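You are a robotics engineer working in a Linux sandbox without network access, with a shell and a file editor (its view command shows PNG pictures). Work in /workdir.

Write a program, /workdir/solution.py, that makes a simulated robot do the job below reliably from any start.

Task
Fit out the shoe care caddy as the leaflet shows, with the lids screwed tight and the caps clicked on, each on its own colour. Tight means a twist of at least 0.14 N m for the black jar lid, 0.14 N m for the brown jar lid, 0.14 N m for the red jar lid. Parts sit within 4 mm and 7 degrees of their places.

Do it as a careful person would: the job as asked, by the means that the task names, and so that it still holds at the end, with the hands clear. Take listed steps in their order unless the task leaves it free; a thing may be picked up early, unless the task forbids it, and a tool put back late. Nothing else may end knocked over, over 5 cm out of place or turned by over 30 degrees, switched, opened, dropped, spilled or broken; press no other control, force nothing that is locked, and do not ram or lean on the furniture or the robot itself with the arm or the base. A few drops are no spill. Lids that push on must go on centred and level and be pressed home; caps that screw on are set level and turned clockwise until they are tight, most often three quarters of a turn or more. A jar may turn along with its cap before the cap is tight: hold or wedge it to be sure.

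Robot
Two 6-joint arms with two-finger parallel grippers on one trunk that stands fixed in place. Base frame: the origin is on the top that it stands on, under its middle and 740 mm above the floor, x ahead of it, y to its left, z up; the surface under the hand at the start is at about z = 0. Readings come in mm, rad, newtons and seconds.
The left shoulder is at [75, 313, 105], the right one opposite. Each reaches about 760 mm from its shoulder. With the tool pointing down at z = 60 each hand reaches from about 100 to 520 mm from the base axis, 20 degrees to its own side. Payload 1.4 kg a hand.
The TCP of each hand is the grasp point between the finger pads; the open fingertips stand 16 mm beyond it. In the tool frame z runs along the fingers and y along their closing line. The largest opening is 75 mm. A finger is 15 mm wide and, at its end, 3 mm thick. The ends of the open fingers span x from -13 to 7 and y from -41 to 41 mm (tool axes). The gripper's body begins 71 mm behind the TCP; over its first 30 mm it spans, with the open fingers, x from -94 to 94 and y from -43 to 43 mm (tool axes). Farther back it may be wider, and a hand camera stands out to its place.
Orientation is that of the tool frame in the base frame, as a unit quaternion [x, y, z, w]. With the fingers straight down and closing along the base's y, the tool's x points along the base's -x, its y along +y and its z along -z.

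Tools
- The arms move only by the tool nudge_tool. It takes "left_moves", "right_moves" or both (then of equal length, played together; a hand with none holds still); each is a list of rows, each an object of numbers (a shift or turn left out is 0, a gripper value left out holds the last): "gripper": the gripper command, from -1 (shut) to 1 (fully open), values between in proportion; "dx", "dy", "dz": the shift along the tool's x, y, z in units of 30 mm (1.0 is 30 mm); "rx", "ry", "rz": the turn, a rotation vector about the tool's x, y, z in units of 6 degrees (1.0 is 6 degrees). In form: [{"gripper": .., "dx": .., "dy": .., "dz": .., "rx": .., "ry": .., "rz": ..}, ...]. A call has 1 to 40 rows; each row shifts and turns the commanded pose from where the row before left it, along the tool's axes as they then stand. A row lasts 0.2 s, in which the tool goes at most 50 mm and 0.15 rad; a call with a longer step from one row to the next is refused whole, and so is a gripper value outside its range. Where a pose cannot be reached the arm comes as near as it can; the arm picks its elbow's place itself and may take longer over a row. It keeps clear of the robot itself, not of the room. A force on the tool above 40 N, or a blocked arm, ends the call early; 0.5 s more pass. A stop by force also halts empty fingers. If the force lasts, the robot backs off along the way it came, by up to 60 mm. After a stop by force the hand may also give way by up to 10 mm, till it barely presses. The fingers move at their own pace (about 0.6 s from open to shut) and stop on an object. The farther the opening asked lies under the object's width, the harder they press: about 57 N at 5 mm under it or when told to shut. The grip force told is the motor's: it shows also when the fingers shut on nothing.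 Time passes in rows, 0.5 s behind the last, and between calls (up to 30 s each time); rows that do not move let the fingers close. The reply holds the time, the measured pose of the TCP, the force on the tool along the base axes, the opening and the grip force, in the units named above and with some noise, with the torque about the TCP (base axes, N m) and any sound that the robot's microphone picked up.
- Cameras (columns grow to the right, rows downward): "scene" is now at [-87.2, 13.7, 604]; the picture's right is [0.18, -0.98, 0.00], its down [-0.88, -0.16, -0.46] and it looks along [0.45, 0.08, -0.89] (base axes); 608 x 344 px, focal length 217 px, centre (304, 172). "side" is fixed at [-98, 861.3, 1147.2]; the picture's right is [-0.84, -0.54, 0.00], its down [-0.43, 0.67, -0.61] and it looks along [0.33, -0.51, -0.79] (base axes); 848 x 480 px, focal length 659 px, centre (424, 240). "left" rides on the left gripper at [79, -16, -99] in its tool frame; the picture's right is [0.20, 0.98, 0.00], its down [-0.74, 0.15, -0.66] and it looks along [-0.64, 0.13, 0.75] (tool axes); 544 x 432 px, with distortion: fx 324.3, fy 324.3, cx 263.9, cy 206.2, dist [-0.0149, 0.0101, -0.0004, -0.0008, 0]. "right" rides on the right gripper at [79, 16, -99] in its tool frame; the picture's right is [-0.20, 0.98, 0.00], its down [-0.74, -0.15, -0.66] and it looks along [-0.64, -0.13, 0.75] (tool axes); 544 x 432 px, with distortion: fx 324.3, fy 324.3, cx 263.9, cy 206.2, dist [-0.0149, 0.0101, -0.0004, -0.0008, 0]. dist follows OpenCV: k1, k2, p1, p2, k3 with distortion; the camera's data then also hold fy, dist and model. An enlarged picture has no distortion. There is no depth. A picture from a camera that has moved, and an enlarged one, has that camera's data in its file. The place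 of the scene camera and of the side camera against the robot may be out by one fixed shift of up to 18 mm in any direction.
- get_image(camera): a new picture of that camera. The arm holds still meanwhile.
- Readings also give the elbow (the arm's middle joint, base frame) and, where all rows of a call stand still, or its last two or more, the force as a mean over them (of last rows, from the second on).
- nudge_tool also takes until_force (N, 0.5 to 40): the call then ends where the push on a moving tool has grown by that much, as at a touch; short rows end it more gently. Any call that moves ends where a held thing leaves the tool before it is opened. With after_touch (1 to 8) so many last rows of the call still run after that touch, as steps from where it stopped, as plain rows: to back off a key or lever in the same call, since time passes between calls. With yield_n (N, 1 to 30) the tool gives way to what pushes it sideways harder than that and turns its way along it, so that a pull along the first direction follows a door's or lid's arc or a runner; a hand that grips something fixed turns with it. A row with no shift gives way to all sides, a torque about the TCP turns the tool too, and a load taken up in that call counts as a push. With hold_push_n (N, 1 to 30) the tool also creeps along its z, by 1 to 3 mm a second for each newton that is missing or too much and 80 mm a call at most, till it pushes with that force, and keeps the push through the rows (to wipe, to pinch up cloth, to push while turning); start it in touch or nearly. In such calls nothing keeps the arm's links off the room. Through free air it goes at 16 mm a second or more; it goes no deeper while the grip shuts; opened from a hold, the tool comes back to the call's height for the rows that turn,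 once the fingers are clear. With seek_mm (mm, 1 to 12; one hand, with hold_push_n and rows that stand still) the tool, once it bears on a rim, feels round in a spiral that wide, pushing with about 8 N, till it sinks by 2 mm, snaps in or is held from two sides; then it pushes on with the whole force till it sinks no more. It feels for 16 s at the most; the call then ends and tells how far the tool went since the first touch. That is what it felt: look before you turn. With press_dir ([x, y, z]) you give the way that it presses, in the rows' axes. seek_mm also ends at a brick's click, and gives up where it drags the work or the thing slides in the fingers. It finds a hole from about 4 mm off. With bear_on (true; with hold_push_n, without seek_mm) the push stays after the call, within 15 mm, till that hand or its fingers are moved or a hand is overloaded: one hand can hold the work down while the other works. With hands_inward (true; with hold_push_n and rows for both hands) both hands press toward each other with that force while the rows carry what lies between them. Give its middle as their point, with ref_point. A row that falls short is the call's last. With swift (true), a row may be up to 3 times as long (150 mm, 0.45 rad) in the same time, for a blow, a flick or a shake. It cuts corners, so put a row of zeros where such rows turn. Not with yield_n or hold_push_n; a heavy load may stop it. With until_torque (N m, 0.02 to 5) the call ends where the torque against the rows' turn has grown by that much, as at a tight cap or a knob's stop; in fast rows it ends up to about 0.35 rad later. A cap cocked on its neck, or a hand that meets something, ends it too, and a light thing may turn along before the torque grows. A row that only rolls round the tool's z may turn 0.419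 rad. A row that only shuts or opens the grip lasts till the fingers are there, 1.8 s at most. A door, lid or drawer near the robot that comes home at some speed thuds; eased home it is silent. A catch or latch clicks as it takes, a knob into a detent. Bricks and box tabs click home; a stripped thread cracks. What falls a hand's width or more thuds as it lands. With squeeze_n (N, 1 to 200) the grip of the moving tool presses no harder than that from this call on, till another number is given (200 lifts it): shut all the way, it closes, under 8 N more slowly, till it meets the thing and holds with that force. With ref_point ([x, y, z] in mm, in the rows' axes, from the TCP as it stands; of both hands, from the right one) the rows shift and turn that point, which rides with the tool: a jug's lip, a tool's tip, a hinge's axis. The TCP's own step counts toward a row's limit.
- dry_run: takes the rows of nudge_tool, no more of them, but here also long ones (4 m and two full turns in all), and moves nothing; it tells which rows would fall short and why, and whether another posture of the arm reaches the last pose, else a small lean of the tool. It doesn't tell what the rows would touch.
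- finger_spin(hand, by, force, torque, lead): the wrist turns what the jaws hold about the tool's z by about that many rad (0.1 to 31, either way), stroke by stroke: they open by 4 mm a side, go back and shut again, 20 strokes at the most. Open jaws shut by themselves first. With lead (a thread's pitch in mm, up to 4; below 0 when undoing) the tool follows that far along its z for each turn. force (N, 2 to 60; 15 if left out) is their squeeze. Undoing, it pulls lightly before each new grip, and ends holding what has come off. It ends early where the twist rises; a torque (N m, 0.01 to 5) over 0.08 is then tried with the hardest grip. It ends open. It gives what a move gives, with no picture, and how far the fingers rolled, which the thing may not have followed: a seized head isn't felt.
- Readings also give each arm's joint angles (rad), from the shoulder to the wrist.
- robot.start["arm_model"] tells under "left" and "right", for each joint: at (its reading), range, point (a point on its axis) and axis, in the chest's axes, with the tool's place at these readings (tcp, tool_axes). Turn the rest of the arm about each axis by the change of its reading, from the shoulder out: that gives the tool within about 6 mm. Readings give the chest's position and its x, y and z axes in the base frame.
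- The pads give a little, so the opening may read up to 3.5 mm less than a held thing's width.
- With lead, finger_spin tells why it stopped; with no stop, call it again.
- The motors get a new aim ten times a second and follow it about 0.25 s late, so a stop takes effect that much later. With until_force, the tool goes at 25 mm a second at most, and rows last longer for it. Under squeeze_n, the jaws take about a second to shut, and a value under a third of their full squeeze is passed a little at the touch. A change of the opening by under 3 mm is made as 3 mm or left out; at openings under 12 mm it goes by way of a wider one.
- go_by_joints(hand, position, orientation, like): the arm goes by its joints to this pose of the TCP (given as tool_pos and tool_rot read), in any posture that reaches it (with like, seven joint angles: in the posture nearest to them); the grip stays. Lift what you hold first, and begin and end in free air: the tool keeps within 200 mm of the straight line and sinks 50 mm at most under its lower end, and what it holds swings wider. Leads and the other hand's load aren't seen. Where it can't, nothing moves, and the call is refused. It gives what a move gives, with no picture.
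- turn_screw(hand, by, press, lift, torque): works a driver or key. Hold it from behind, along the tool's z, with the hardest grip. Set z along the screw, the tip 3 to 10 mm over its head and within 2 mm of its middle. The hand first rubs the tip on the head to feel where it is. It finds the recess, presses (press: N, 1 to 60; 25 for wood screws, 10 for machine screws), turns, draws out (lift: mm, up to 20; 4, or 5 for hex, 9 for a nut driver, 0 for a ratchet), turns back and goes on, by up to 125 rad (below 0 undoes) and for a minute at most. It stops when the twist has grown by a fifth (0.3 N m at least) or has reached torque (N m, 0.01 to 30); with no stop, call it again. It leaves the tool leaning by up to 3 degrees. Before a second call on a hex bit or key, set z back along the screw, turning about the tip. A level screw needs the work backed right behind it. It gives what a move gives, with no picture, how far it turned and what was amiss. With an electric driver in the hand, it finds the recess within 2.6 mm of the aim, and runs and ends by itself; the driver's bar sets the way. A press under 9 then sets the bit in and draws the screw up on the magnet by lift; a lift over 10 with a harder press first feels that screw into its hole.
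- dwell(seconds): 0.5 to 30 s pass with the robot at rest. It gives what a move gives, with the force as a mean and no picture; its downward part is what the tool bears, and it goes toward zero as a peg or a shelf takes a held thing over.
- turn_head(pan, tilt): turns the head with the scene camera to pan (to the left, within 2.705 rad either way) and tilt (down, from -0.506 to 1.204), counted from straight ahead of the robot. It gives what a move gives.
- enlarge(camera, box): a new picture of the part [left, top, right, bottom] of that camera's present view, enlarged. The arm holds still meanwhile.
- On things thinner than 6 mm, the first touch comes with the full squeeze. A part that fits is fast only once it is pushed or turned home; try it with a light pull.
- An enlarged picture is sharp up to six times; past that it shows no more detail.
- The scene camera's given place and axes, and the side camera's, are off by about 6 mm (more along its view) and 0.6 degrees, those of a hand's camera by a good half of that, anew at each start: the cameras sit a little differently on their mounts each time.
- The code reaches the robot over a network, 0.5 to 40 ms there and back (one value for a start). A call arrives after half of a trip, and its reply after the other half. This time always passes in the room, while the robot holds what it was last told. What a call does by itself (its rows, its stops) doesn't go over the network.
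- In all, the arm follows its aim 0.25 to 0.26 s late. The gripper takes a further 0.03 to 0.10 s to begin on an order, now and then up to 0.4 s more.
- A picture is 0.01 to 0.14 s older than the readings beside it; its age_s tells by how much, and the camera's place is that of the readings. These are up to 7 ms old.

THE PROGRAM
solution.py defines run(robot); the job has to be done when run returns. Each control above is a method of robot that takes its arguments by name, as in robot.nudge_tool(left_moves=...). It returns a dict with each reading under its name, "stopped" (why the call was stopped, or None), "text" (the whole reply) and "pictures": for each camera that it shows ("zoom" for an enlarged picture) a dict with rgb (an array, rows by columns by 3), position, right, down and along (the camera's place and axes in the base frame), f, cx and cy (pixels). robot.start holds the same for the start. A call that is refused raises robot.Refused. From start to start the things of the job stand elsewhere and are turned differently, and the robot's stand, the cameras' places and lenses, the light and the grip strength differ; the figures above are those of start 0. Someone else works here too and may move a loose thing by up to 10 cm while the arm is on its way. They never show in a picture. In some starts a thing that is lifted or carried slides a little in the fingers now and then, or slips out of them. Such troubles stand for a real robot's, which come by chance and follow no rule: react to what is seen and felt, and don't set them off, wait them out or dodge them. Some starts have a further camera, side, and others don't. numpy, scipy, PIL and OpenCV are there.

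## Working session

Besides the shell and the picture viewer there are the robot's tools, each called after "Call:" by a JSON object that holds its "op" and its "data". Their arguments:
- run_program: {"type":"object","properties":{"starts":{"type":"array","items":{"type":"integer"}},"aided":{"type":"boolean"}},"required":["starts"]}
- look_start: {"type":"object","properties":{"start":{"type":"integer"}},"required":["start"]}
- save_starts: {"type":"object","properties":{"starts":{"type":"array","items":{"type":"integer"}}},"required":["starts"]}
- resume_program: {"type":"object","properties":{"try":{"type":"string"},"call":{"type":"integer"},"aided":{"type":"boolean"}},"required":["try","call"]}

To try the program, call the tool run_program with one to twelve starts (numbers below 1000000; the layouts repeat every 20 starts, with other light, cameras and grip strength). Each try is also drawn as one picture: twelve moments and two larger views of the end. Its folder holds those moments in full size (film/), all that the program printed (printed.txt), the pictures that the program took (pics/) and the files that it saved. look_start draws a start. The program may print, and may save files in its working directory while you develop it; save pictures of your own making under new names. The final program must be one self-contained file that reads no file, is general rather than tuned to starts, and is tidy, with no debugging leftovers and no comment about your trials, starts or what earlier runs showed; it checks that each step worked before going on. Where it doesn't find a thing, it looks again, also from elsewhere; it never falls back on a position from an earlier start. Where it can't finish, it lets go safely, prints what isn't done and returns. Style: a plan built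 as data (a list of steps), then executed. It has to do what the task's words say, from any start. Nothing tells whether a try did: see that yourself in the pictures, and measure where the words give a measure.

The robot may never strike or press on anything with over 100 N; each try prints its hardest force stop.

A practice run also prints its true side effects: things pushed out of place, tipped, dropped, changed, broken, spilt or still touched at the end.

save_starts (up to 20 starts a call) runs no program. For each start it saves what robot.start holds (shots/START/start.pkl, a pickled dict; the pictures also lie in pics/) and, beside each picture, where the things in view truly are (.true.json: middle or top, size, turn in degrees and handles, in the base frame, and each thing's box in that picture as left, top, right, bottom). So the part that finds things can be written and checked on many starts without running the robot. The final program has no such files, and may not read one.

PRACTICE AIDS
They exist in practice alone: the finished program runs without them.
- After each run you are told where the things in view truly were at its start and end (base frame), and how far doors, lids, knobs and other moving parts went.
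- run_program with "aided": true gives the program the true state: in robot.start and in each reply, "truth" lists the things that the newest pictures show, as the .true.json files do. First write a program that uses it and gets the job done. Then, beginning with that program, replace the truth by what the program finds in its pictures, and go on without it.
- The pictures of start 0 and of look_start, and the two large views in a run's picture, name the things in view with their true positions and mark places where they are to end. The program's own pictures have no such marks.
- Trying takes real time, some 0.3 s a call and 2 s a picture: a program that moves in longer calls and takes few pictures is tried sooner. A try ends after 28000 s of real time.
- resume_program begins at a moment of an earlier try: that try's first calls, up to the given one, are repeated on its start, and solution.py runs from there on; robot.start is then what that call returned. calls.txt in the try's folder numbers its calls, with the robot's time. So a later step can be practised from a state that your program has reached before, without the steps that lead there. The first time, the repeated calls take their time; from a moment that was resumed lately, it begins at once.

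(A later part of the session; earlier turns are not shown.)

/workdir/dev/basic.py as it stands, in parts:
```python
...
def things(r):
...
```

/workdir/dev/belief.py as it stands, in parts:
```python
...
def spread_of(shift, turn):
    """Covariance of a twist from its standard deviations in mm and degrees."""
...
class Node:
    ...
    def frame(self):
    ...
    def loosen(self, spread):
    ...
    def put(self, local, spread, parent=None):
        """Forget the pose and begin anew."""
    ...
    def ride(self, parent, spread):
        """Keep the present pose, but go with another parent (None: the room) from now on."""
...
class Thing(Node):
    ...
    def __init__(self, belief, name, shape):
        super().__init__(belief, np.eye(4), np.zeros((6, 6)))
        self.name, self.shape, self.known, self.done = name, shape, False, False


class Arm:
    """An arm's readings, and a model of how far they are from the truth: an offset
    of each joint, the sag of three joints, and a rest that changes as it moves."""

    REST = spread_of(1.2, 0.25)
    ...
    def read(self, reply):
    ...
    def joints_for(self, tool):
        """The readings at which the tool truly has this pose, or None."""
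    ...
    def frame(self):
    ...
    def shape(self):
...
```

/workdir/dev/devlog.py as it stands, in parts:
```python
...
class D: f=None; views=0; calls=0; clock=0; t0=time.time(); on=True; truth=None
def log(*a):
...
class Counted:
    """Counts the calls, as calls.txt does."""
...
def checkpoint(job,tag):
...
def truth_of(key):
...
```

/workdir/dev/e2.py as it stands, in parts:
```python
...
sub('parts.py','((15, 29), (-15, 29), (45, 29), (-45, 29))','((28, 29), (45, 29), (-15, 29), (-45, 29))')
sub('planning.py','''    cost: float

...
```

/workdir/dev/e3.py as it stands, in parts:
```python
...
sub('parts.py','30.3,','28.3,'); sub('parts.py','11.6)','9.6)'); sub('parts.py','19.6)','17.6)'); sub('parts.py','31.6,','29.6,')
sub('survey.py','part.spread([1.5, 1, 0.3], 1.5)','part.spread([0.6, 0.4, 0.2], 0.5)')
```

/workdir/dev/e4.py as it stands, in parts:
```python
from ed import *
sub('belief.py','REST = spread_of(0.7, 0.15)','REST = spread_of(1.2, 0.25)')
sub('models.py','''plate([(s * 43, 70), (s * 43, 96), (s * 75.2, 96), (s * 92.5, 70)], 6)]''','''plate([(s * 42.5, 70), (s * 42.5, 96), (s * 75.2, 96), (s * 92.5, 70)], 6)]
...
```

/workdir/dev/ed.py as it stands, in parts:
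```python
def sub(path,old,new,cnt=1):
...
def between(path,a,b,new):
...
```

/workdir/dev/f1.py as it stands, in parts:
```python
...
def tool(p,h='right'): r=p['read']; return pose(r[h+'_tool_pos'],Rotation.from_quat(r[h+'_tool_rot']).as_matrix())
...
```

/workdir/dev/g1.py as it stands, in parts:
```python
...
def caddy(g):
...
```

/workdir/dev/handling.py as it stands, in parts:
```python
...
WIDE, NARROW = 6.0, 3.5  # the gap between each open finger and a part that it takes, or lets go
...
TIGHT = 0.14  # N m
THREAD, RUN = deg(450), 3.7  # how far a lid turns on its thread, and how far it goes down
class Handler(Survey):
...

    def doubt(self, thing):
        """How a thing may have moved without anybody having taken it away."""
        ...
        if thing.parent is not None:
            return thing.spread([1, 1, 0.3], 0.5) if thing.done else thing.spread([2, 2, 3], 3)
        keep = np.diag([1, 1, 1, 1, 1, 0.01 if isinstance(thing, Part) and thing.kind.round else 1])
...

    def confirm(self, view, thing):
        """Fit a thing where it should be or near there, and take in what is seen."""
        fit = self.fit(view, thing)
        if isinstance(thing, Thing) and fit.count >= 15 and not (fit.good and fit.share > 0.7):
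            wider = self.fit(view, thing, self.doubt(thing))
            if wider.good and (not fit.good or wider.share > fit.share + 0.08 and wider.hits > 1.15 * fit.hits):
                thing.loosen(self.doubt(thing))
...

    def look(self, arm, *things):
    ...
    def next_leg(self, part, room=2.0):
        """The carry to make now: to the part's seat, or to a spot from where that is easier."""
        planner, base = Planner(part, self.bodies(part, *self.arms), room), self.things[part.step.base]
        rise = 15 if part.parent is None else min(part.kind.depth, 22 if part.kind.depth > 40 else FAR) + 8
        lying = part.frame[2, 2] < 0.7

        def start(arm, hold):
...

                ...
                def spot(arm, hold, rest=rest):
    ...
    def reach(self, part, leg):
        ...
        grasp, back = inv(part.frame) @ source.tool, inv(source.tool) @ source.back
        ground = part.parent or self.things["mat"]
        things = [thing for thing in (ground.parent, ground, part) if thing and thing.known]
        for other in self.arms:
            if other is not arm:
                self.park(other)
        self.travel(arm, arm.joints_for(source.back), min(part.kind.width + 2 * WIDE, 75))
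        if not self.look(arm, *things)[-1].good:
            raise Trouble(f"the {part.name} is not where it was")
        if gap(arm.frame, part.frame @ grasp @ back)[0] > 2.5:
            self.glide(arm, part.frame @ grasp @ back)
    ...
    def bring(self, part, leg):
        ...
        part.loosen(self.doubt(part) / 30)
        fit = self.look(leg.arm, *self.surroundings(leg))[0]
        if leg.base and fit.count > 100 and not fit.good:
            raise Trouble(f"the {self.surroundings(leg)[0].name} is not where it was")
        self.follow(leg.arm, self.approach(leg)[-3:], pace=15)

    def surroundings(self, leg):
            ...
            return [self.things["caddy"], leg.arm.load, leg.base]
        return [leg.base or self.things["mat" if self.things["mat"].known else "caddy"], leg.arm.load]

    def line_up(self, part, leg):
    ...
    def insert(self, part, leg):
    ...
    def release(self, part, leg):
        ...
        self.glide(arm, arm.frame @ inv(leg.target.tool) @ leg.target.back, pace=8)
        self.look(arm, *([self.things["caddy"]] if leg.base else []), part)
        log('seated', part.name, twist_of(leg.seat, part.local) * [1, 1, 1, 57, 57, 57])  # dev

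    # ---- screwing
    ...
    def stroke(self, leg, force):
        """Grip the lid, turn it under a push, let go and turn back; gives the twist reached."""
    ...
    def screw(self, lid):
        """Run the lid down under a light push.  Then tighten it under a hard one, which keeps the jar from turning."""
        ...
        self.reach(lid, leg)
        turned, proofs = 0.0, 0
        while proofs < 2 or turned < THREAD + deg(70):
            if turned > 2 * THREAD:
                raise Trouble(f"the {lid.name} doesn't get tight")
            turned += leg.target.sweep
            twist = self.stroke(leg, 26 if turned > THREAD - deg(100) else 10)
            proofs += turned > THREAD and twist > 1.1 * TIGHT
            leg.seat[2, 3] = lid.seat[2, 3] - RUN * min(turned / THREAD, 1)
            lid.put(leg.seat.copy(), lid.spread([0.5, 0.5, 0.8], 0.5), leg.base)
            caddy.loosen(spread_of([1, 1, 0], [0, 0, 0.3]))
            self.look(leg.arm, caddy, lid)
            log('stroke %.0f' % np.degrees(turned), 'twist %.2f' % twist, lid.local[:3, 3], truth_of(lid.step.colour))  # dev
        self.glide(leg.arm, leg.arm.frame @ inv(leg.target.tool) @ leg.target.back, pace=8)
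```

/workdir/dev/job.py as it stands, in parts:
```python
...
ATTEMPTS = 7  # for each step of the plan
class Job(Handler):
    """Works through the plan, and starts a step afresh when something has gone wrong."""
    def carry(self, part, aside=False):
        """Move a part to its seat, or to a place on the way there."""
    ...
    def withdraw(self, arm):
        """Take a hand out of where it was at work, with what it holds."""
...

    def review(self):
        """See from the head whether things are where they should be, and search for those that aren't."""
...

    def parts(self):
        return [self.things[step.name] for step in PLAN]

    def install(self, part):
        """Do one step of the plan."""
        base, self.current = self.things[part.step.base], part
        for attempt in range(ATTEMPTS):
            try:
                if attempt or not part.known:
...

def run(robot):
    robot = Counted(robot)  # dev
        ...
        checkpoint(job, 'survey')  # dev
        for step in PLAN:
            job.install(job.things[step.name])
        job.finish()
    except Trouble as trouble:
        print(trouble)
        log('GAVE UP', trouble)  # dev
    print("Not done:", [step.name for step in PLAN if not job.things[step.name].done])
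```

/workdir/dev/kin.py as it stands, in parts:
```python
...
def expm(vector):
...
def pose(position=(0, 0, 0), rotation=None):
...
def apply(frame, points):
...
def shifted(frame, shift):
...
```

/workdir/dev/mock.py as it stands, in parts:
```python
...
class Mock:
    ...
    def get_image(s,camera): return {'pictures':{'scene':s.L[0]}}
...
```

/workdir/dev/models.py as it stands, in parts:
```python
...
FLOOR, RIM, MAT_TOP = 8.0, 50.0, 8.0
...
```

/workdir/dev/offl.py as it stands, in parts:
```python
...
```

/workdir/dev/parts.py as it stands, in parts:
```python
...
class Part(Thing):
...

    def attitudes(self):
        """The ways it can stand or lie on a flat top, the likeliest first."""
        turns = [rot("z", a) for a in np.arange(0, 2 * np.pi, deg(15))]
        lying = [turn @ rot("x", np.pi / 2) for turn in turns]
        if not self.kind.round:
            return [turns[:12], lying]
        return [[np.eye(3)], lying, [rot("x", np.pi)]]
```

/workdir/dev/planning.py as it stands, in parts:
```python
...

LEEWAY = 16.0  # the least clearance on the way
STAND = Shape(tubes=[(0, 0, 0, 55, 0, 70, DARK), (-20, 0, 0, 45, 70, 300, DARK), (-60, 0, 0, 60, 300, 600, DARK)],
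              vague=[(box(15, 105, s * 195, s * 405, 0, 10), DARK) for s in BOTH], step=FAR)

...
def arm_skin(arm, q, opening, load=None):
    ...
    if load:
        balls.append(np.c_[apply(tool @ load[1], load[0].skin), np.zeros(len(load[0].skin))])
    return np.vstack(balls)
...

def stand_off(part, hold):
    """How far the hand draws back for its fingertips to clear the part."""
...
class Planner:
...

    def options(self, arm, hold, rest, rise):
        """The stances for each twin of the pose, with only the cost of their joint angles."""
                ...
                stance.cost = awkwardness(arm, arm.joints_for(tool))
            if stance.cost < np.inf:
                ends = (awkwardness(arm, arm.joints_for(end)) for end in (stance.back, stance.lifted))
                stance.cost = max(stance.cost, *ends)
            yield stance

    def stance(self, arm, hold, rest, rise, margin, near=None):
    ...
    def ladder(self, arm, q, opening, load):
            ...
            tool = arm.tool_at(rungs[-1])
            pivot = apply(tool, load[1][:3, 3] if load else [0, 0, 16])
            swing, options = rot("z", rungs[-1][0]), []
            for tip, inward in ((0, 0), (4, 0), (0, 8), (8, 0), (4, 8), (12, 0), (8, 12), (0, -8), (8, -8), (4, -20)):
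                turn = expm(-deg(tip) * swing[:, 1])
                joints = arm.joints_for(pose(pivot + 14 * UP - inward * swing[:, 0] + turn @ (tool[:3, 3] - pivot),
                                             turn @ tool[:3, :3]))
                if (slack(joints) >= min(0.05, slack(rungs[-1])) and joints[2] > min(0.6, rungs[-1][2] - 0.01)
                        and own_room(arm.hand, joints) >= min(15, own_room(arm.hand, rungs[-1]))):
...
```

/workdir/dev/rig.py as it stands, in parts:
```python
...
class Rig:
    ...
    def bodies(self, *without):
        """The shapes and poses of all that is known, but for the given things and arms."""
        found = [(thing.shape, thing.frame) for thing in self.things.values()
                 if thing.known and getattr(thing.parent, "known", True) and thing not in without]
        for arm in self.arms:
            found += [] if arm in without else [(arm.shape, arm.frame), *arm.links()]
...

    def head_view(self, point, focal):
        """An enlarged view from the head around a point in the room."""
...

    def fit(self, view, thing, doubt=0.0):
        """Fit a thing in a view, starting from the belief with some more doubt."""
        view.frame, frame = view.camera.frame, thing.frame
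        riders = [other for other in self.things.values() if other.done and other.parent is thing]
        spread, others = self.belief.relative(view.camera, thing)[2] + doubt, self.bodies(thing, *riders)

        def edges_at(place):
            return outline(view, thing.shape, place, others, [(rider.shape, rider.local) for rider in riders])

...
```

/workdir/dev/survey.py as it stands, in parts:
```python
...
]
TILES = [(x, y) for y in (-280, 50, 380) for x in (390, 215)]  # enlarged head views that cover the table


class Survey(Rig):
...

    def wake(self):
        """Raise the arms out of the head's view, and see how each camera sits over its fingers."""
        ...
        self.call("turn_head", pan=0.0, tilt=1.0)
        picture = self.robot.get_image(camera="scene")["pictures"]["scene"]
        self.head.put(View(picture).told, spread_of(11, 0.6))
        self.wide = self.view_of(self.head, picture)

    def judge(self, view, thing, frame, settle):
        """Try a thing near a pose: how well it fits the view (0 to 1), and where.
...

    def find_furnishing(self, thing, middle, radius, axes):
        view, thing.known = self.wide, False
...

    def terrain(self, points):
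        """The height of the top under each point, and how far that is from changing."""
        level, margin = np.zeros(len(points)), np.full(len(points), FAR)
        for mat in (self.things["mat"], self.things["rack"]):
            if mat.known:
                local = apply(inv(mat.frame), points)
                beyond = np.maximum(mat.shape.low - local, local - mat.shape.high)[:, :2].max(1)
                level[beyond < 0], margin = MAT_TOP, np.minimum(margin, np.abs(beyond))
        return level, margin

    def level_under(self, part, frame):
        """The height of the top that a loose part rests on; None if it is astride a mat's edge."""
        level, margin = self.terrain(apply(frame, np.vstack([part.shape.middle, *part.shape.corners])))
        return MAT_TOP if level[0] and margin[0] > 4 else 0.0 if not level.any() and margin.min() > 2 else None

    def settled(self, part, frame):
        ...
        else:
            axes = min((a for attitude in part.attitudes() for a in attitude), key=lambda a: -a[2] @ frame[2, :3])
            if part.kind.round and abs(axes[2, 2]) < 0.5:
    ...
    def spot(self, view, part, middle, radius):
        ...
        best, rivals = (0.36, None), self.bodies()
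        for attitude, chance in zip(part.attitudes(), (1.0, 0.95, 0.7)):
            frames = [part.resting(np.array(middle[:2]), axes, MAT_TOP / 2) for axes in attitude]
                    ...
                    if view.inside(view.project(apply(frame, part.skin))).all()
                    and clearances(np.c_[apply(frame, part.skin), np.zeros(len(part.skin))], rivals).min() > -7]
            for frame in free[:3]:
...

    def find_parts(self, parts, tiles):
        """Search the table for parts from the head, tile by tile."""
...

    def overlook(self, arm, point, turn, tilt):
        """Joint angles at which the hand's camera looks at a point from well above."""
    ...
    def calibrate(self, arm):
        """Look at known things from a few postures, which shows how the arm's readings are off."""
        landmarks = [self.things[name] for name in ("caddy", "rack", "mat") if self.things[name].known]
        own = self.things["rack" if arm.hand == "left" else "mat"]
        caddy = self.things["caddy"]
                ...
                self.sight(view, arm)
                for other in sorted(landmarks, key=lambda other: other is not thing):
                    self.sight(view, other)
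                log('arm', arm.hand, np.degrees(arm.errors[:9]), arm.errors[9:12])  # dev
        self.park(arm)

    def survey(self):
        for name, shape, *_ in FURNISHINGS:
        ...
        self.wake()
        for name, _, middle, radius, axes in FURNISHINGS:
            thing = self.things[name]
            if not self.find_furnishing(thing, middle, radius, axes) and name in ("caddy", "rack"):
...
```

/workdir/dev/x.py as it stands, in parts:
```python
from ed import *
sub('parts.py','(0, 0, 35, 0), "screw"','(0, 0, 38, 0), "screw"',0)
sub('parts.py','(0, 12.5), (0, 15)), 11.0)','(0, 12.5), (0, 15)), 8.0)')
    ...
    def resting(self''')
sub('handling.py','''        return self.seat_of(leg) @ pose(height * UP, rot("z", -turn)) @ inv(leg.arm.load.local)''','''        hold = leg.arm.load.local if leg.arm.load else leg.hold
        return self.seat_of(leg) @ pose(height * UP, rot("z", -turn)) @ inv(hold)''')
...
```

View /workdir/pics/m.png

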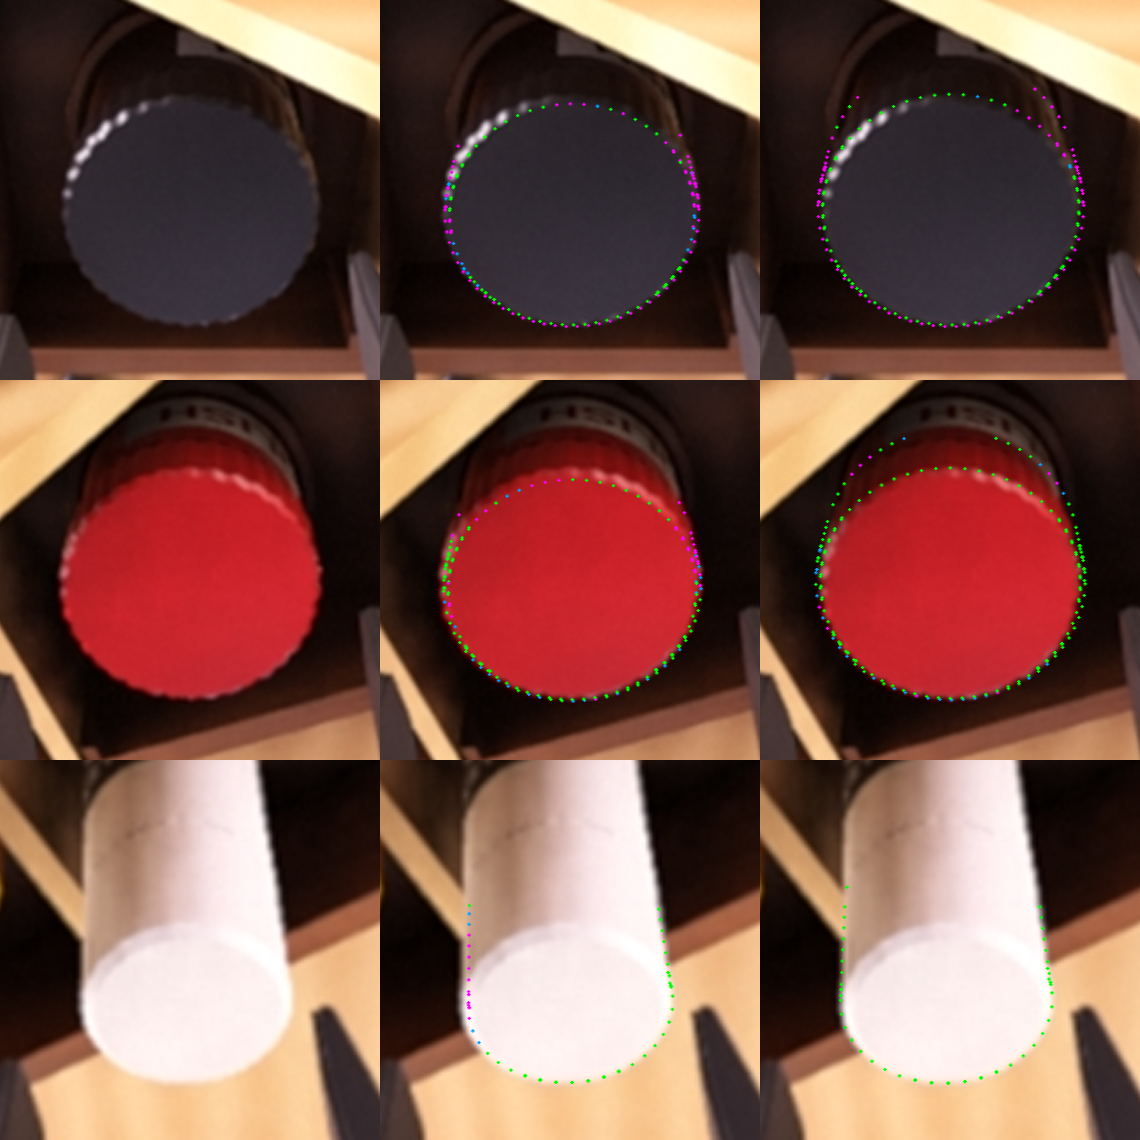

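```bash
cd /workdir/dev; cat ed.py; cat > e9.py <<'EOF'
from ed import *
# ---- planning: tipped stand-off, geometric rise
sub('planning.py','''def stand_off(part, hold):''','''def tipped(tool, pivot, swing, angle):
    """The tool turned about a point so that it points farther away from the shoulder."""
    turn = expm(-angle * rot("z", swing)[:, 1])
    return pose(pivot + turn @ (tool[:3, 3] - pivot), turn @ tool[:3, :3])


def stand_off(part, hold):''')
sub('planning.py','''            if stance.cost < np.inf:
                ends = (awkwardness(arm, arm.joints_for(end)) for end in (stance.back, stance.lifted))
                stance.cost = max(stance.cost, *ends)
            yield stance
''','''            q = arm.joints_for(stance.back) if stance.cost < np.inf else None
            if q is not None and q[3] > HIGH[3] - 0.06:
                excess = min(q[3] - HIGH[3] + 0.08, deg(15))
                stance.back = tipped(stance.back, apply(stance.back, TIPS), q[0], excess)
                stance.cost += 8 * excess
            if stance.cost < np.inf:
                stance.cost += max(awkwardness(arm, arm.joints_for(end)) for end in (stance.back, stance.lifted))
                stance.cost *= 0.6
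            yield stance
''')
sub('planning.py','''            pivot = apply(tool, load[1][:3, 3] if load else [0, 0, 16])
            swing, options = rot("z", rungs[-1][0]), []
''','''            pivot, swing, options = apply(tool, load[1][:3, 3] if load else TIPS), rungs[-1][0], []
''')
sub('planning.py','''                turn = expm(-deg(tip) * swing[:, 1])
                joints = arm.joints_for(pose(pivot + 14 * UP - inward * swing[:, 0] + turn @ (tool[:3, 3] - pivot),
                                             turn @ tool[:3, :3]))
''','''                step = 14 * UP - inward * rot("z", swing)[:, 0]
                joints = arm.joints_for(shifted(tipped(tool, pivot, swing, deg(tip)), step))
''')
sub('planning.py','''LEEWAY = 16.0  # the least clearance on the way
''','''LEEWAY = 16.0  # the least clearance on the way
TIPS = (0, 0, 16)  # the fingertips, in the tool's frame
''')
sub('planning.py','''    def options(self, arm, hold, rest, rise):''','''    def clearance(self, frame):
        """The gap between the part in this pose and all else."""
        return clearances(np.c_[apply(frame, self.part.skin), np.zeros(len(self.part.skin))], self.bodies).min()

    def rise(self):
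        """How far the part has to be lifted to come out of where it is."""
        return next((z for z in range(15, 55, 5) if self.clearance(shifted(self.part.frame, z * UP)) > 5), 55)

    def options(self, arm, hold, rest, rise):''')
sub('handling.py','''        rise = 15 if part.parent is None else min(part.kind.depth, 22 if part.kind.depth > 40 else FAR) + 8
        lying = part.frame[2, 2] < 0.7
''','''        rise, lying = planner.rise(), part.frame[2, 2] < 0.7
''')
EOF
python e9.py; git -C /workdir status 2>/dev/null | head -1; cat > p3.py <<'EOF'
"""offline: whole plan over layouts using the real next_leg / turning_leg"""
import sys,json,time,pickle
from job import *
D.on=False
class R:
    def __init__(s,st): s.start=pickle.load(open(f'/workdir/shots/{st}/start.pkl','rb'))
def scene(st):
    import glob
    j=Job(R(st)); T={}
    for f in sorted(glob.glob(f'/workdir/shots/{st}/pics/*.true.json'),key=lambda f:'scene' not in f):
        t=json.load(open(f))['things']; seen={}
        for x in t:
            n=x['name']+('2' if x['name'] in seen else ''); seen[x['name']]=1; T.setdefault(n,x)
    fr=lambda n:pose(T[n]['centre'][:2]+[T[n]['foot_top_z'][0]],rot('z',deg(T[n]['yaw'])))
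    for n,S,*_ in FURNISHINGS: j.things[n]=Thing(j.belief,n,S)
    for s in PLAN: j.things[s.name]=Part(j.belief,s)
    return j,T,fr
if __name__=='__main__':
    j,T,fr=scene(1); print({k:(v['centre'],v['yaw'],v['tilt']) for k,v in T.items()})
EOF
python p3.py; ls *.pkl; sed -n 1,30p s7.py
```

```text
def sub(path,old,new,cnt=1):
    s=open(path).read(); assert old in s,(path,old); open(path,'w').write(s.replace(old,new) if cnt==0 else s.replace(old,new,cnt))
def between(path,a,b,new):
    s=open(path).read(); i=s.index(a); j=len(s) if b is None else s.index(b,i); open(path,'w').write(s[:i]+new+s[j:])
{'shoe care caddy': ([251.0, 55.0, 25.0], 170.0, 0), 'slotted divider': ([387.0, 333.0, 29.0], -90.0, 0), 'slotted divider2': ([332.0, 333.0, 29.0], -90.0, 0), 'handle panel': ([442.0, 333.0, 66.0], -90.0, 0), 'black dauber': ([265.0, 368.0, 64.0], -90.0, 0), 'brown dauber': ([265.0, 298.0, 64.0], -90.0, 0), 'red dauber': ([265.0, 438.0, 64.0], -90.0, 0), 'shoe horn': ([265.0, 233.0, 64.0], -90.0, 0), 'black polish jar': ([342.0, -215.0, 31.0], -93.0, 0), 'brown polish jar': ([338.0, -298.0, 31.0], -93.0, 0), 'red polish jar': ([333.0, -381.0, 31.0], -93.0, 0), 'white cleaner bottle': ([397.0, -324.0, 55.0], -115.0, 0), 'blue gloss bottle': ([430.0, -414.0, 55.0], 160.0, 0), 'black jar lid': ([230.0, -298.0, 16.0], -135.0, 0), 'brown jar lid': ([250.0, -376.0, 16.0], -93.0, 0), 'red jar lid': ([259.0, -211.0, 16.0], -93.0, 0)}
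f3.pkl
g1.pkl
g3.pkl
s1.pkl
t2.pkl
from vv import *
import re
S=shapes()
def lens(run,ns,name='caddy'):
    V=[]
    for n in ns:
        v,p,fits=loadview(run,n)
        F=[f for f in fits if f[0]==name and f[2]>0.55 and f[3]>300]
        if not F: continue
        B={k:(S[k],f) for k,f in p['things'].items() if k!=name}
        for h,(f,o,_) in p['arms'].items(): B[h]=(gripper_shape(round(o)),f)
        fr=v.frame@F[-1][1]; balance(v,[(S[name],fr),*B.values()])
        e=expected_edges(v,S[name],fr,list(B.values()))
        found,q,J=find_edges(v,fr,e,2); px,nrm,_=edge_geometry(v,fr,e[0],e[1])
        r=(px-v.centre)/v.f
        L=np.c_[((px-v.centre)*nrm).sum(1),nrm,((px-v.centre)*nrm).sum(1)*(r*r).sum(1)]
        w=q/(1+(found/0.6)**2)
        A=np.c_[J,L[:,:1]]
        for _ in range(4):
            H=A.T@(w[:,None]*A); x=np.linalg.solve(H,A.T@(w*found)); res=found-A@x; w=q/(1+(res/0.5)**2)**2
        # marginalise pose
        Hj=J.T@(w[:,None]*J); P=lambda y:y-J@np.linalg.solve(Hj,J.T@(w[:,None]*y))
        Lm=P(L); fm=P(found[:,None])[:,0]; V.append((Lm.T@(w[:,None]*Lm),Lm.T@(w*fm)))
        print(run,n,'f',round(v.f,1),'df/f %.4f +- %.4f'%(x[6],0.3*np.sqrt(np.linalg.inv(H)[6,6])),'rms %.2f'%np.sqrt((w*res**2).sum()/w.sum()),'n',len(w))
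    H=sum(v[0] for v in V); g=sum(v[1] for v in V); print('   joint f,cx,cy,k1',np.linalg.solve(H,g).round(4).tolist(),'f only',(g[0]/H[0,0]).round(4))
np.set_printoptions(precision=4)
lens('013',[11,12]); lens('016',[19,20,21,25,27]); lens('013',[14,15]); lens('011_start11',[11,12,13]); lens('014',[21])
```

```bash
cd /workdir/dev; cat > e9.py <<'EOF'
from ed import *
between('planning.py','            q = arm.joints_for(stance.back) if stance.cost','            yield stance','''            q, excess = arm.joints_for(stance.back) if stance.cost < np.inf else None, 0.0
            if q is not None and q[3] > HIGH[3] - 0.06:
                excess = min(q[3] - HIGH[3] + 0.08, deg(15))
                stance.back = tipped(stance.back, apply(stance.back, TIPS), q[0], excess)
            if stance.cost < np.inf:
                ends = (awkwardness(arm, arm.joints_for(end)) for end in (stance.back, stance.lifted))
                stance.cost = max(stance.cost, *ends) + 8 * excess
''')
# ---- parts
sub('parts.py','''    def attitudes(self):
        """The ways it can stand or lie on a flat top, the likeliest first."""
        turns = [rot("z", a) for a in np.arange(0, 2 * np.pi, deg(15))]
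        lying = [turn @ rot("x", np.pi / 2) for turn in turns]
        if not self.kind.round:
            return [turns[:12], lying]
        return [[np.eye(3)], lying, [rot("x", np.pi)]]''','''    def attitudes(self):
        """The ways it can stand or lie on a flat top, and how likely each is."""
        turns = [rot("z", a) for a in np.arange(0, 2 * np.pi, deg(15))]
        lying = [turn @ rot("x", np.pi / 2) for turn in turns]
        if not self.kind.round:
            return [(lying, 1.0), (turns[:12], 0.9)]
        return [([np.eye(3)], 1.0), (lying, 0.65 if self.kind is LID else 0.95), ([rot("x", np.pi)], 0.7)]

    def balls(self, frame):
        """Its skin in this pose, as balls of no size."""
        return np.c_[apply(frame, self.skin), np.zeros(len(self.skin))]''')
sub('planning.py','''    def clearance(self, frame):
        """The gap between the part in this pose and all else."""
        return clearances(np.c_[apply(frame, self.part.skin), np.zeros(len(self.part.skin))], self.bodies).min()

''','')
sub('planning.py','''        return next((z for z in range(15, 55, 5) if self.clearance(shifted(self.part.frame, z * UP)) > 5), 55)
''','''        return next((z for z in range(15, 55, 5)
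                     if clearances(self.part.balls(shifted(self.part.frame, z * UP)), self.bodies).min() > 5), 55)
''')
sub('planning.py','balls.append(np.c_[apply(tool @ load[1], load[0].skin), np.zeros(len(load[0].skin))])','balls.append(load[0].balls(tool @ load[1]))')
# ---- belief
sub('belief.py','''        self.name, self.shape, self.known, self.done = name, shape, False, False
''','''        self.name, self.shape, self.known, self.done = name, shape, False, False

    @property
    def placed(self):
        """Whether its pose is known, and that of what it rides on."""
        return self.known and (not isinstance(self.parent, Thing) or self.parent.placed)
''')
sub('rig.py','''        found = [(thing.shape, thing.frame) for thing in self.things.values()
                 if thing.known and getattr(thing.parent, "known", True) and thing not in without]
''','''        found = [(thing.shape, thing.frame) for thing in self.things.values() if thing.placed and thing not in without]
''')
sub('rig.py','''    def fit(self, view, thing, doubt=0.0):
        """Fit a thing in a view, starting from the belief with some more doubt."""
''','''    def fit(self, view, thing, doubt=0.0, within=FAR):
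        """Fit a thing in a view, starting from the belief with some more doubt, or within so many mm of it."""
''')
sub('rig.py','''self.bodies(thing, *riders)

''','''self.bodies(thing, *riders)
        spread = np.linalg.inv(np.linalg.inv(spread) + np.linalg.inv(spread_of(within, FAR)))

''')
sub('rig.py','''    def head_view(self, point, focal):''','''    def wide_view(self):
        self.wide = self.view_of(self.head, self.robot.get_image(camera="scene")["pictures"]["scene"])
        return self.wide

    def head_view(self, point, focal):''')
# ---- survey
sub('survey.py','''            fit = self.fit(view, thing)
            score, frame =''','''            fit = self.fit(view, thing, within=3 + thing.shape.radius / 12)
            score, frame =''')
sub('survey.py','''        fit = self.fit(view, thing)
        thing.loosen(in_axes(thing.frame, spread_of([100, 100, 0], 0)))
        self.accept(view, thing, fit)
''','''        fit = self.fit(view, thing, within=3 + thing.shape.radius / 12)
        thing.put(fit.frame @ inv(fit.frame) @ thing.frame, spread)
''') if 0 else None
between('survey.py','    def find_furnishing','    def terrain','''    def from_head(self, points):
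        """Views of these points from the head, each with its point and the radius that it covers."""
        for point in points:
            yield self.head_view([*point[:2], 20], 650), point, 260

    def from_hands(self, points):
        """The same from the nearer of the free hands."""
        for point in points:
            arm = max((arm for arm in self.arms if not arm.load), key=lambda arm: SIDE[arm.hand] * point[1])
            q = self.overlook(arm, np.array([*point[:2], 20.0]), 0, 0)
            if q is not None:
                self.go_alone(arm, q)
                yield self.hand_view(arm), point, 150

    def spot_furnishing(self, thing, view, middle, radius, axes):
        """Search a view for a large thing around a point; True if it is there."""
        thing.known, view.frame = False, view.camera.frame
        frames = scan(view, thing.shape, [pose([*middle, 0], turn) for turn in axes], self.bodies(), radius, 8, 3)
        if frames and view is self.wide:
            view = self.head_view(frames[0][:3, 3] if thing.name == "leaflet" else apply(frames[0], thing.shape.middle), 500)
        if thing.name == "caddy":
            frames += [frame @ pose(rotation=rot("z", np.pi)) for frame in frames]
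        trials = [self.judge(view, thing, frame, on_table) for frame in frames]
        log('furnishing', thing.name, [(round(s, 2), f[:2, 3].round()) for s, f in trials])  # dev
        score, frame = max(trials, key=lambda trial: trial[0], default=(0, None))
        if score > (0.25 if thing.name in NEEDED else 0.15):
            self.adopt(view, thing, frame, on_table)
        return thing.known

    def find_furnishing(self, thing, middle, radius, axes):
        """Search for a large thing near a point; if the job needs it, also everywhere and from the hands."""
        every = headings(range(0, 360, 10))
        if not (self.spot_furnishing(thing, self.wide, middle, radius, axes) or thing.name not in NEEDED
                or self.spot_furnishing(thing, self.wide_view(), (330, 0), 600, every)
                or any(self.spot_furnishing(thing, *sight, every) for sight in self.from_hands([middle, *TILES]))):
            raise Trouble(f"the {thing.name} is not to be seen")

''')
sub('survey.py','''TILES = [''','''NEEDED = ("caddy", "rack")
TILES = [''')
sub('survey.py','''  # enlarged head views that cover the table
''','''  # views from the head that cover the table
SMALL_TILES = [(x, y) for y in range(-380, 500, 210) for x in (400, 220)]  # and from the hands
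''')
sub('survey.py','''        for mat in (self.things["mat"], self.things["rack"]):
''','''        for mat in (self.things[name] for name in ("mat", *NEEDED)):
''')
sub('survey.py','''        level, margin = self.terrain(apply(frame, np.vstack([part.shape.middle, *part.shape.corners])))
        return MAT_TOP if level[0] and margin[0] > 4 else 0.0 if not level.any() and margin.min() > 2 else None
''','''        level, margin = self.terrain(apply(frame, np.vstack(part.shape.corners)))
        return MAT_TOP if np.mean(level > 0) > 0.8 else 0.0 if not level.any() and margin.min() > 2 else None
''')
sub('survey.py','for attitude in part.attitudes() for a in attitude)','for attitude, _ in part.attitudes() for a in attitude)')
sub('survey.py','for attitude, chance in zip(part.attitudes(), (1.0, 0.95, 0.7)):','for attitude, chance in part.attitudes():')
sub('survey.py','''                    and clearances(np.c_[apply(frame, part.skin), np.zeros(len(part.skin))], rivals).min() > -7]''','''                    and clearances(part.balls(frame), rivals).min() > -7]''')
between('survey.py','    def find_parts','    def overlook','''    def find_parts(self, parts, *vantages):
        """Search one view after the other till the parts are found."""
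        for part in parts:
            part.known = False
        for view, point, radius in (sight for sights in vantages for sight in sights if parts):
            parts = [part for part in parts if not self.spot(view, part, point, radius)]
            if not parts:
                break

''')
sub('survey.py','''    def wake(self):''','''    def go_alone(self, arm, goal, grip=None):
        """As travel, with the other arm out of the way."""
        for other in self.arms:
            if other is not arm:
                self.park(other)
        self.travel(arm, goal, grip)

    def wake(self):''')
sub('handling.py','''        for other in self.arms:
            if other is not arm:
                self.park(other)
        self.travel(arm, arm.joints_for(source.back)''','''        self.go_alone(arm, arm.joints_for(source.back)''')
sub('survey.py','''        picture = self.robot.get_image(camera="scene")["pictures"]["scene"]
        self.head.put(View(picture).told, spread_of(11, 0.6))
        self.wide = self.view_of(self.head, picture)
''','''        self.head.put(self.wide_view().told, spread_of(11, 0.6))
''') if 0 else None
between('survey.py','        for name, _, middle, radius, axes in FURNISHINGS:\n            thing = self.things[name]',None,'''        for name, _, *where in FURNISHINGS:
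            self.find_furnishing(self.things[name], *where)
        loose = [part for kind in (JAR, BOTTLE, LID, CAP) for part in parts if part.kind is kind]
        self.find_parts(loose, self.from_head(TILES))
        for arm in self.arms:
            self.calibrate(arm)
        self.inspect(loose)
''')
sub('survey.py','''    def survey(self):''','''    def inspect(self, parts):
        """Take a second look at loose parts from the hands, and search for those that aren't there."""
        seen = [part for part in parts if part.known]
        while seen:
            group = [part for part in seen if gap(part.frame, seen[0].frame)[0] < 150]
            for view, point, _ in self.from_hands([np.mean([part.frame[:2, 3] for part in group], 0)]):
                for ground in (self.things[name] for name in ("mat", *NEEDED)):
                    if ground.known and gap(ground.frame, pose([*point, 0]))[0] < 250:
                        self.confirm(view, ground)
                for part in group:
                    fit = self.confirm(view, part)
                    if fit.count > 50 and not fit.good:
                        log('doubted', part.name, part.frame[:3, 3], part.frame[2, :3])  # dev
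                        self.spot(view, part, part.frame[:2, 3], 60)
            seen = [part for part in seen if part not in group]
        self.find_parts([part for part in parts if not part.known], self.from_hands(SMALL_TILES), self.from_head(TILES))

    def survey(self):''')
# move doubt/confirm/look to the rig
s=open('handling.py').read(); i=s.index('    def doubt('); j=s.index('    # ---- planning'); blk=s[i:j]
open('handling.py','w').write(s[:i]+s[j:])
blk=blk.replace('[2, 2, 3], 3)','[2, 2, 1], 3)')
sub('survey.py','    def judge(',blk+'    def judge(')
EOF
python e9.py; sed -n '/def adopt/,/def from_head/p' survey.py
```

```text
    def adopt(self, view, thing, frame, settle):
        """Take a thing as found; where it stands on the table tells nothing about the camera."""
        thing.put(*settle(thing, frame))
        thing.known = True
        fit = self.fit(view, thing)
        thing.loosen(in_axes(thing.frame, spread_of([100, 100, 0], 0)))
        self.accept(view, thing, fit)

    def from_head(self, points):
```

```bash
cd /workdir/dev; cat > e9.py <<'EOF'
from ed import *
sub('survey.py','''        fit = self.fit(view, thing)
        thing.loosen(''','''        fit = self.fit(view, thing, within=3 + thing.shape.radius / 12)
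        thing.loosen(''')
sub('survey.py','''                for ground in (self.things[name] for name in ("mat", *NEEDED)):
                    if ground.known and gap(ground.frame, pose([*point, 0]))[0] < 250:
                        self.confirm(view, ground)
''','''                self.confirm(view, self.ground_near(point))
''')
sub('survey.py','''    def terrain(self, points):
        """The height of the top under each point, and how far that is from changing."""
        level, margin = np.zeros(len(points)), np.full(len(points), FAR)
        for mat in (self.things[name] for name in ("mat", *NEEDED)):
            if mat.known:
                local = apply(inv(mat.frame), points)
                beyond = np.maximum(mat.shape.low - local, local - mat.shape.high)[:, :2].max(1)
                level[beyond < 0], margin = MAT_TOP, np.minimum(margin, np.abs(beyond))
        return level, margin
''','''    def grounds(self):
        return [self.things[name] for name in (*NEEDED, "mat") if self.things[name].known]

    def ground_near(self, point):
        return min(self.grounds(), key=lambda ground: np.linalg.norm(apply(ground.frame, ground.shape.middle)[:2] - point[:2]))

    def terrain(self, points):
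        """The height of the top under each point, and how far that is from changing."""
        level, margin = np.zeros(len(points)), np.full(len(points), FAR)
        for ground in self.grounds():
            local = apply(inv(ground.frame), points)
            beyond = np.maximum(ground.shape.low - local, local - ground.shape.high)[:, :2].max(1)
            level[beyond < 0], margin = MAT_TOP, np.minimum(margin, np.abs(beyond))
        return level, margin
''')
sub('survey.py','''        landmarks = [self.things[name] for name in ("caddy", "rack", "mat") if self.things[name].known]
''','')
sub('survey.py','sorted(landmarks, key','sorted(self.grounds(), key')
sub('survey.py','''    def survey(self):''','''    def parts(self):
        return [self.things[step.name] for step in PLAN]

    def loose(self):
        """The parts that lie about, the large ones first."""
        return sorted((part for part in self.parts() if part.parent is None), key=lambda part: -np.prod(part.shape.high))

    def survey(self):''')
between('survey.py','        for step in PLAN:\n            self.things[step.name] = Part',None,'''        for step in PLAN:
            part = self.things[step.name] = Part(self.belief, step)
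            if step.racked:
                part.put(pose([*step.racked, MAT_TOP]), part.spread([0.6, 0.4, 0.2], 0.5), self.things["rack"])
                part.known = True
        self.wake()
        for name, _, *where in FURNISHINGS:
            self.find_furnishing(self.things[name], *where)
        self.find_parts(self.loose(), self.from_head(TILES))
        for arm in self.arms:
            self.calibrate(arm)
        self.inspect(self.loose())
''')
sub('survey.py','''                log('arm', arm.hand, np.degrees(arm.errors[:9]), arm.errors[9:12])  # dev
        self.park(arm)
''','''                log('arm', arm.hand, np.degrees(arm.errors[:9]), arm.errors[9:12])  # dev
''')
sub('survey.py','''            if q is not None:
                self.travel(arm, q)
                view = self.hand_view(arm)''','''            if q is not None:
                self.go_alone(arm, q)
                view = self.hand_view(arm)''')
# ---- handling
between('handling.py','        ground = part.parent or self.things["mat"]','        if gap(arm.frame, part.frame @ grasp @ back)','''        ground = part.parent or self.ground_near(part.frame[:2, 3])
        things = [thing for thing in (ground.parent, ground, part) if thing]
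        near = [other for other in self.loose() if other.known and 0 < gap(other.frame, part.frame)[0] < 130]
        self.go_alone(arm, arm.joints_for(source.back), min(part.kind.width + 2 * WIDE, 75))
        for thing, fit in zip(things + near, self.look(arm, *things, *near)):
            if not fit.good and (thing is part or thing in near and fit.count > 80 and fit.share < 0.3):
                raise Trouble(f"the {thing.name} is not where it was")
''')
sub('handling.py','''        return [leg.base or self.things["mat" if self.things["mat"].known else "caddy"], leg.arm.load]
''','''        return [leg.base or self.ground_near(leg.seat[:2, 3]), leg.arm.load]
''')
sub('handling.py','''        self.look(leg.arm, *self.surroundings(leg))
        view = self.head_view(part.frame[:3, 3], 1000 if part.kind.round else 800)
        for thing in self.surroundings(leg):
            self.confirm(view, thing)
''','''        things = self.surroundings(leg)
        fits = self.look(leg.arm, *things)
        view = self.head_view(part.frame[:3, 3], 1000 if part.kind.round else 800)
        if not ([self.confirm(view, thing) for thing in things][0].good or fits[0].good):
            raise Trouble(f"the {things[0].name} is not where it was")
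''')
sub('handling.py','''        self.look(arm, *([self.things["caddy"]] if leg.base else []), part)
        log('seated', part.name, twist_of(leg.seat, part.local) * [1, 1, 1, 57, 57, 57])  # dev
''','''        self.verify(part, arm, leg.seat)

    def verify(self, part, arm, seat):
        """See from the hand and from the head that a part sits where it was put."""
        ground, fits = self.ground_near(part.frame[:2, 3]), []
        for view in (self.hand_view(arm), self.head_view(part.frame[:3, 3], 900)):
            self.confirm(view, ground)
            fits.append(self.confirm(view, part))
        shift, turn = gap(seat, part.local)
        log('seated', part.name, twist_of(seat, part.local) * [1, 1, 1, 57, 57, 57], [(round(f.share, 2), f.count) for f in fits], truth_of(part.step.colour or part.name.split()[-1]))  # dev
        if max(fit.share for fit in fits) < 0.33 and sum(fit.count for fit in fits) > 60:
            part.ride(None, part.spread(1, 1))
            raise Trouble(f"the {part.name} is not where it was put")
        if part.parent and (shift > 4 or turn > deg(7)):
            part.ride(None, part.spread(1, 1))
            raise Trouble(f"the {part.name} sits askew")
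''')
between('handling.py','        turned, proofs = 0.0, 0',None,'''        turned, proofs = 0.0, 0
        while proofs < 2 or turned < THREAD + deg(70):
            if turned > 2 * THREAD:
                raise Trouble(f"the {lid.name} doesn't get tight")
            turned += leg.target.sweep
            twist = self.stroke(leg, np.interp(turned - THREAD, deg([-130, -50, 100, 250]), [10, 28, 30, 33]))
            proofs += turned > THREAD and twist > 1.1 * TIGHT
            leg.seat[2, 3] = lid.seat[2, 3] - RUN * min(turned / THREAD, 1)
            lid.put(leg.seat.copy(), lid.spread([0.5, 0.5, 0.8], 0.5), leg.base)
            caddy.loosen(spread_of([1, 1, 0], [0, 0, 0.3]))
            self.look(leg.arm, caddy, lid)
            log('stroke %.0f' % np.degrees(turned), 'twist %.2f' % twist, 'F', leg.strain, lid.local[:3, 3], truth_of(lid.step.colour))  # dev
        self.glide(leg.arm, leg.arm.frame @ inv(leg.target.tool) @ leg.target.back, pace=8)
        lid.put(shifted(leg.seat, RUN / 2 * UP), lid.spread([0.4, 0.4, 2.5], 1), leg.base)
        self.verify(lid, leg.arm, leg.seat)
''')
between('job.py','    def review(self):','def run(robot)','''    def review(self, part, closely):
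        """See whether things are where they should be, and search for those that aren't."""
        self.wide_view()
        for name in (*NEEDED, "mat"):
            thing = self.things[name]
            if not (thing.known and self.confirm(self.head_view(apply(thing.frame, thing.shape.middle), 600), thing).good):
                log('lost', name)  # dev
                turns = [thing.frame[:3, :3] @ turn for turn in headings(range(-30, 31, 10))]
                self.find_furnishing(thing, thing.frame[:2, 3], 140, turns)
                log('found', name, thing.frame[:3, 3], truth_of(name))  # dev
        held = isinstance(part.parent, Arm)
        for other in dict.fromkeys(self.loose() + [part] * (not held)):
            if not (other.known and self.confirm(self.head_view(other.frame[:3, 3], 800), other).good):
                log('missing', other.name, truth_of(other.step.colour or other.name.split()[-1]))  # dev
                last = other.frame[:2, 3]
                self.find_parts([other], self.from_head([last, *TILES]), self.from_hands([last, *SMALL_TILES]))
                log('found', other.name, other.known, other.frame[:3, 3], other.frame[2, :3])  # dev
        if closely and part.parent is None:
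            self.inspect([part])

    def install(self, part):
        """Do one step of the plan."""
        base = self.things[part.step.base]
        for attempt in range(ATTEMPTS):
            try:
                if attempt or not part.known:
                    for arm in self.arms:
                        self.withdraw(arm)
                    self.review(part, closely=attempt > 1)
                if not part.known:
                    raise Trouble(f"the {part.name} is not to be seen")
                if isinstance(part.parent, Arm) and attempt % 2 == 0:
                    self.carry(part, aside=True)
                for _ in range(3):
                    if part.parent is not base:
                        self.carry(part)
                if part.parent is not base:
                    raise Trouble(f"the {part.name} doesn't get to its seat")
                if part.step.action == "screw":
                    self.screw(part)
                part.done = True
                checkpoint(self, 'done ' + part.name)  # dev
                return
            except (Trouble, self.robot.Refused) as trouble:
                print(f"{part.name}: {trouble}")
                log('TROUBLE', part.name, trouble); checkpoint(self, 'trouble')  # dev
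        raise Trouble(f"the {part.name} could not be fitted")

    def let_go(self, arm):
        """Put down what the hand holds: in a free place or, failing that, on what is under it."""
        try:
            self.carry(arm.load, aside=True)
        except (Trouble, self.robot.Refused):
            if arm.load:
                self.glide(arm, shifted(arm.frame, -arm.load.balls(arm.load.frame)[:, 2].min() * UP), 5, until_force=8)
                part, arm.load = arm.load, None
                self.grip(arm, part.kind.width + 2 * WIDE)
                part.ride(None, part.spread(1, 1))

    def finish(self):
        """Leave the hands empty and clear of the work."""
        for arm in self.arms:
            try:
                if arm.load:
                    self.let_go(arm)
                self.withdraw(arm)
            except (Trouble, self.robot.Refused) as trouble:
                print(trouble)


''')
sub('job.py','''        job.finish()
    except Trouble as trouble:
        print(trouble)
        log('GAVE UP', trouble)  # dev
    print("Not done:", [step.name for step in PLAN if not job.things[step.name].done])''','''    except (Trouble, robot.Refused) as trouble:
        print(trouble)
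        log('GAVE UP', trouble)  # dev
    job.finish()
    undone = [part.name for part in job.parts() if not part.done]
    print("Not done: " + ", ".join(undone) if undone else "The caddy is fitted out.")''')
EOF
python e9.py; cat > q5.py <<'EOF'
from offl import *
import time
D.on=False
j=job_at('035_start1',70); t=time.time()
l=j.next_leg(j.things['handle panel']); print(l.cost,l.arm.hand,inv(l.hold)[:3,2:].T,gap(l.source.tool,l.source.back),l.source.lifted[2,3]-l.source.tool[2,3],time.time()-t)
print([p.name for p in j.loose()])
for n in ('black dauber','shoe horn','red lid','white cap'): print(n,Planner(j.things[n],j.bodies(j.things[n],*j.arms)).rise())
EOF
OMP_NUM_THREADS=1 python q5.py
cat > ../solution.py <<'EOF'
import os; os.environ['OMP_NUM_THREADS']='1'
import sys; sys.path.insert(0,'/workdir/dev')
from job import *
def run(robot):
    robot=Counted(robot); j=Job(robot); j.survey(); checkpoint(j,'survey')
    import resource; log('rss',resource.getrusage(resource.RUSAGE_SELF).ru_maxrss//1024)
    for n,t in j.things.items(): log('thing',n,t.known,t.frame[:3,3],t.frame[2,:3])
EOF
```

```text
5.495930043641616 left [[ 0.17  0.   -0.98]
 [81.64  0.   65.53]] (np.float64(74.92167474754051), np.float64(0.11314933942195819)) 20.0 0.765162467956543
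['black jar', 'brown jar', 'red jar', 'white bottle', 'blue bottle', 'black lid', 'brown lid', 'red lid', 'white cap', 'blue cap']
black dauber 35
shoe horn 35
red lid 15
white cap 15
```

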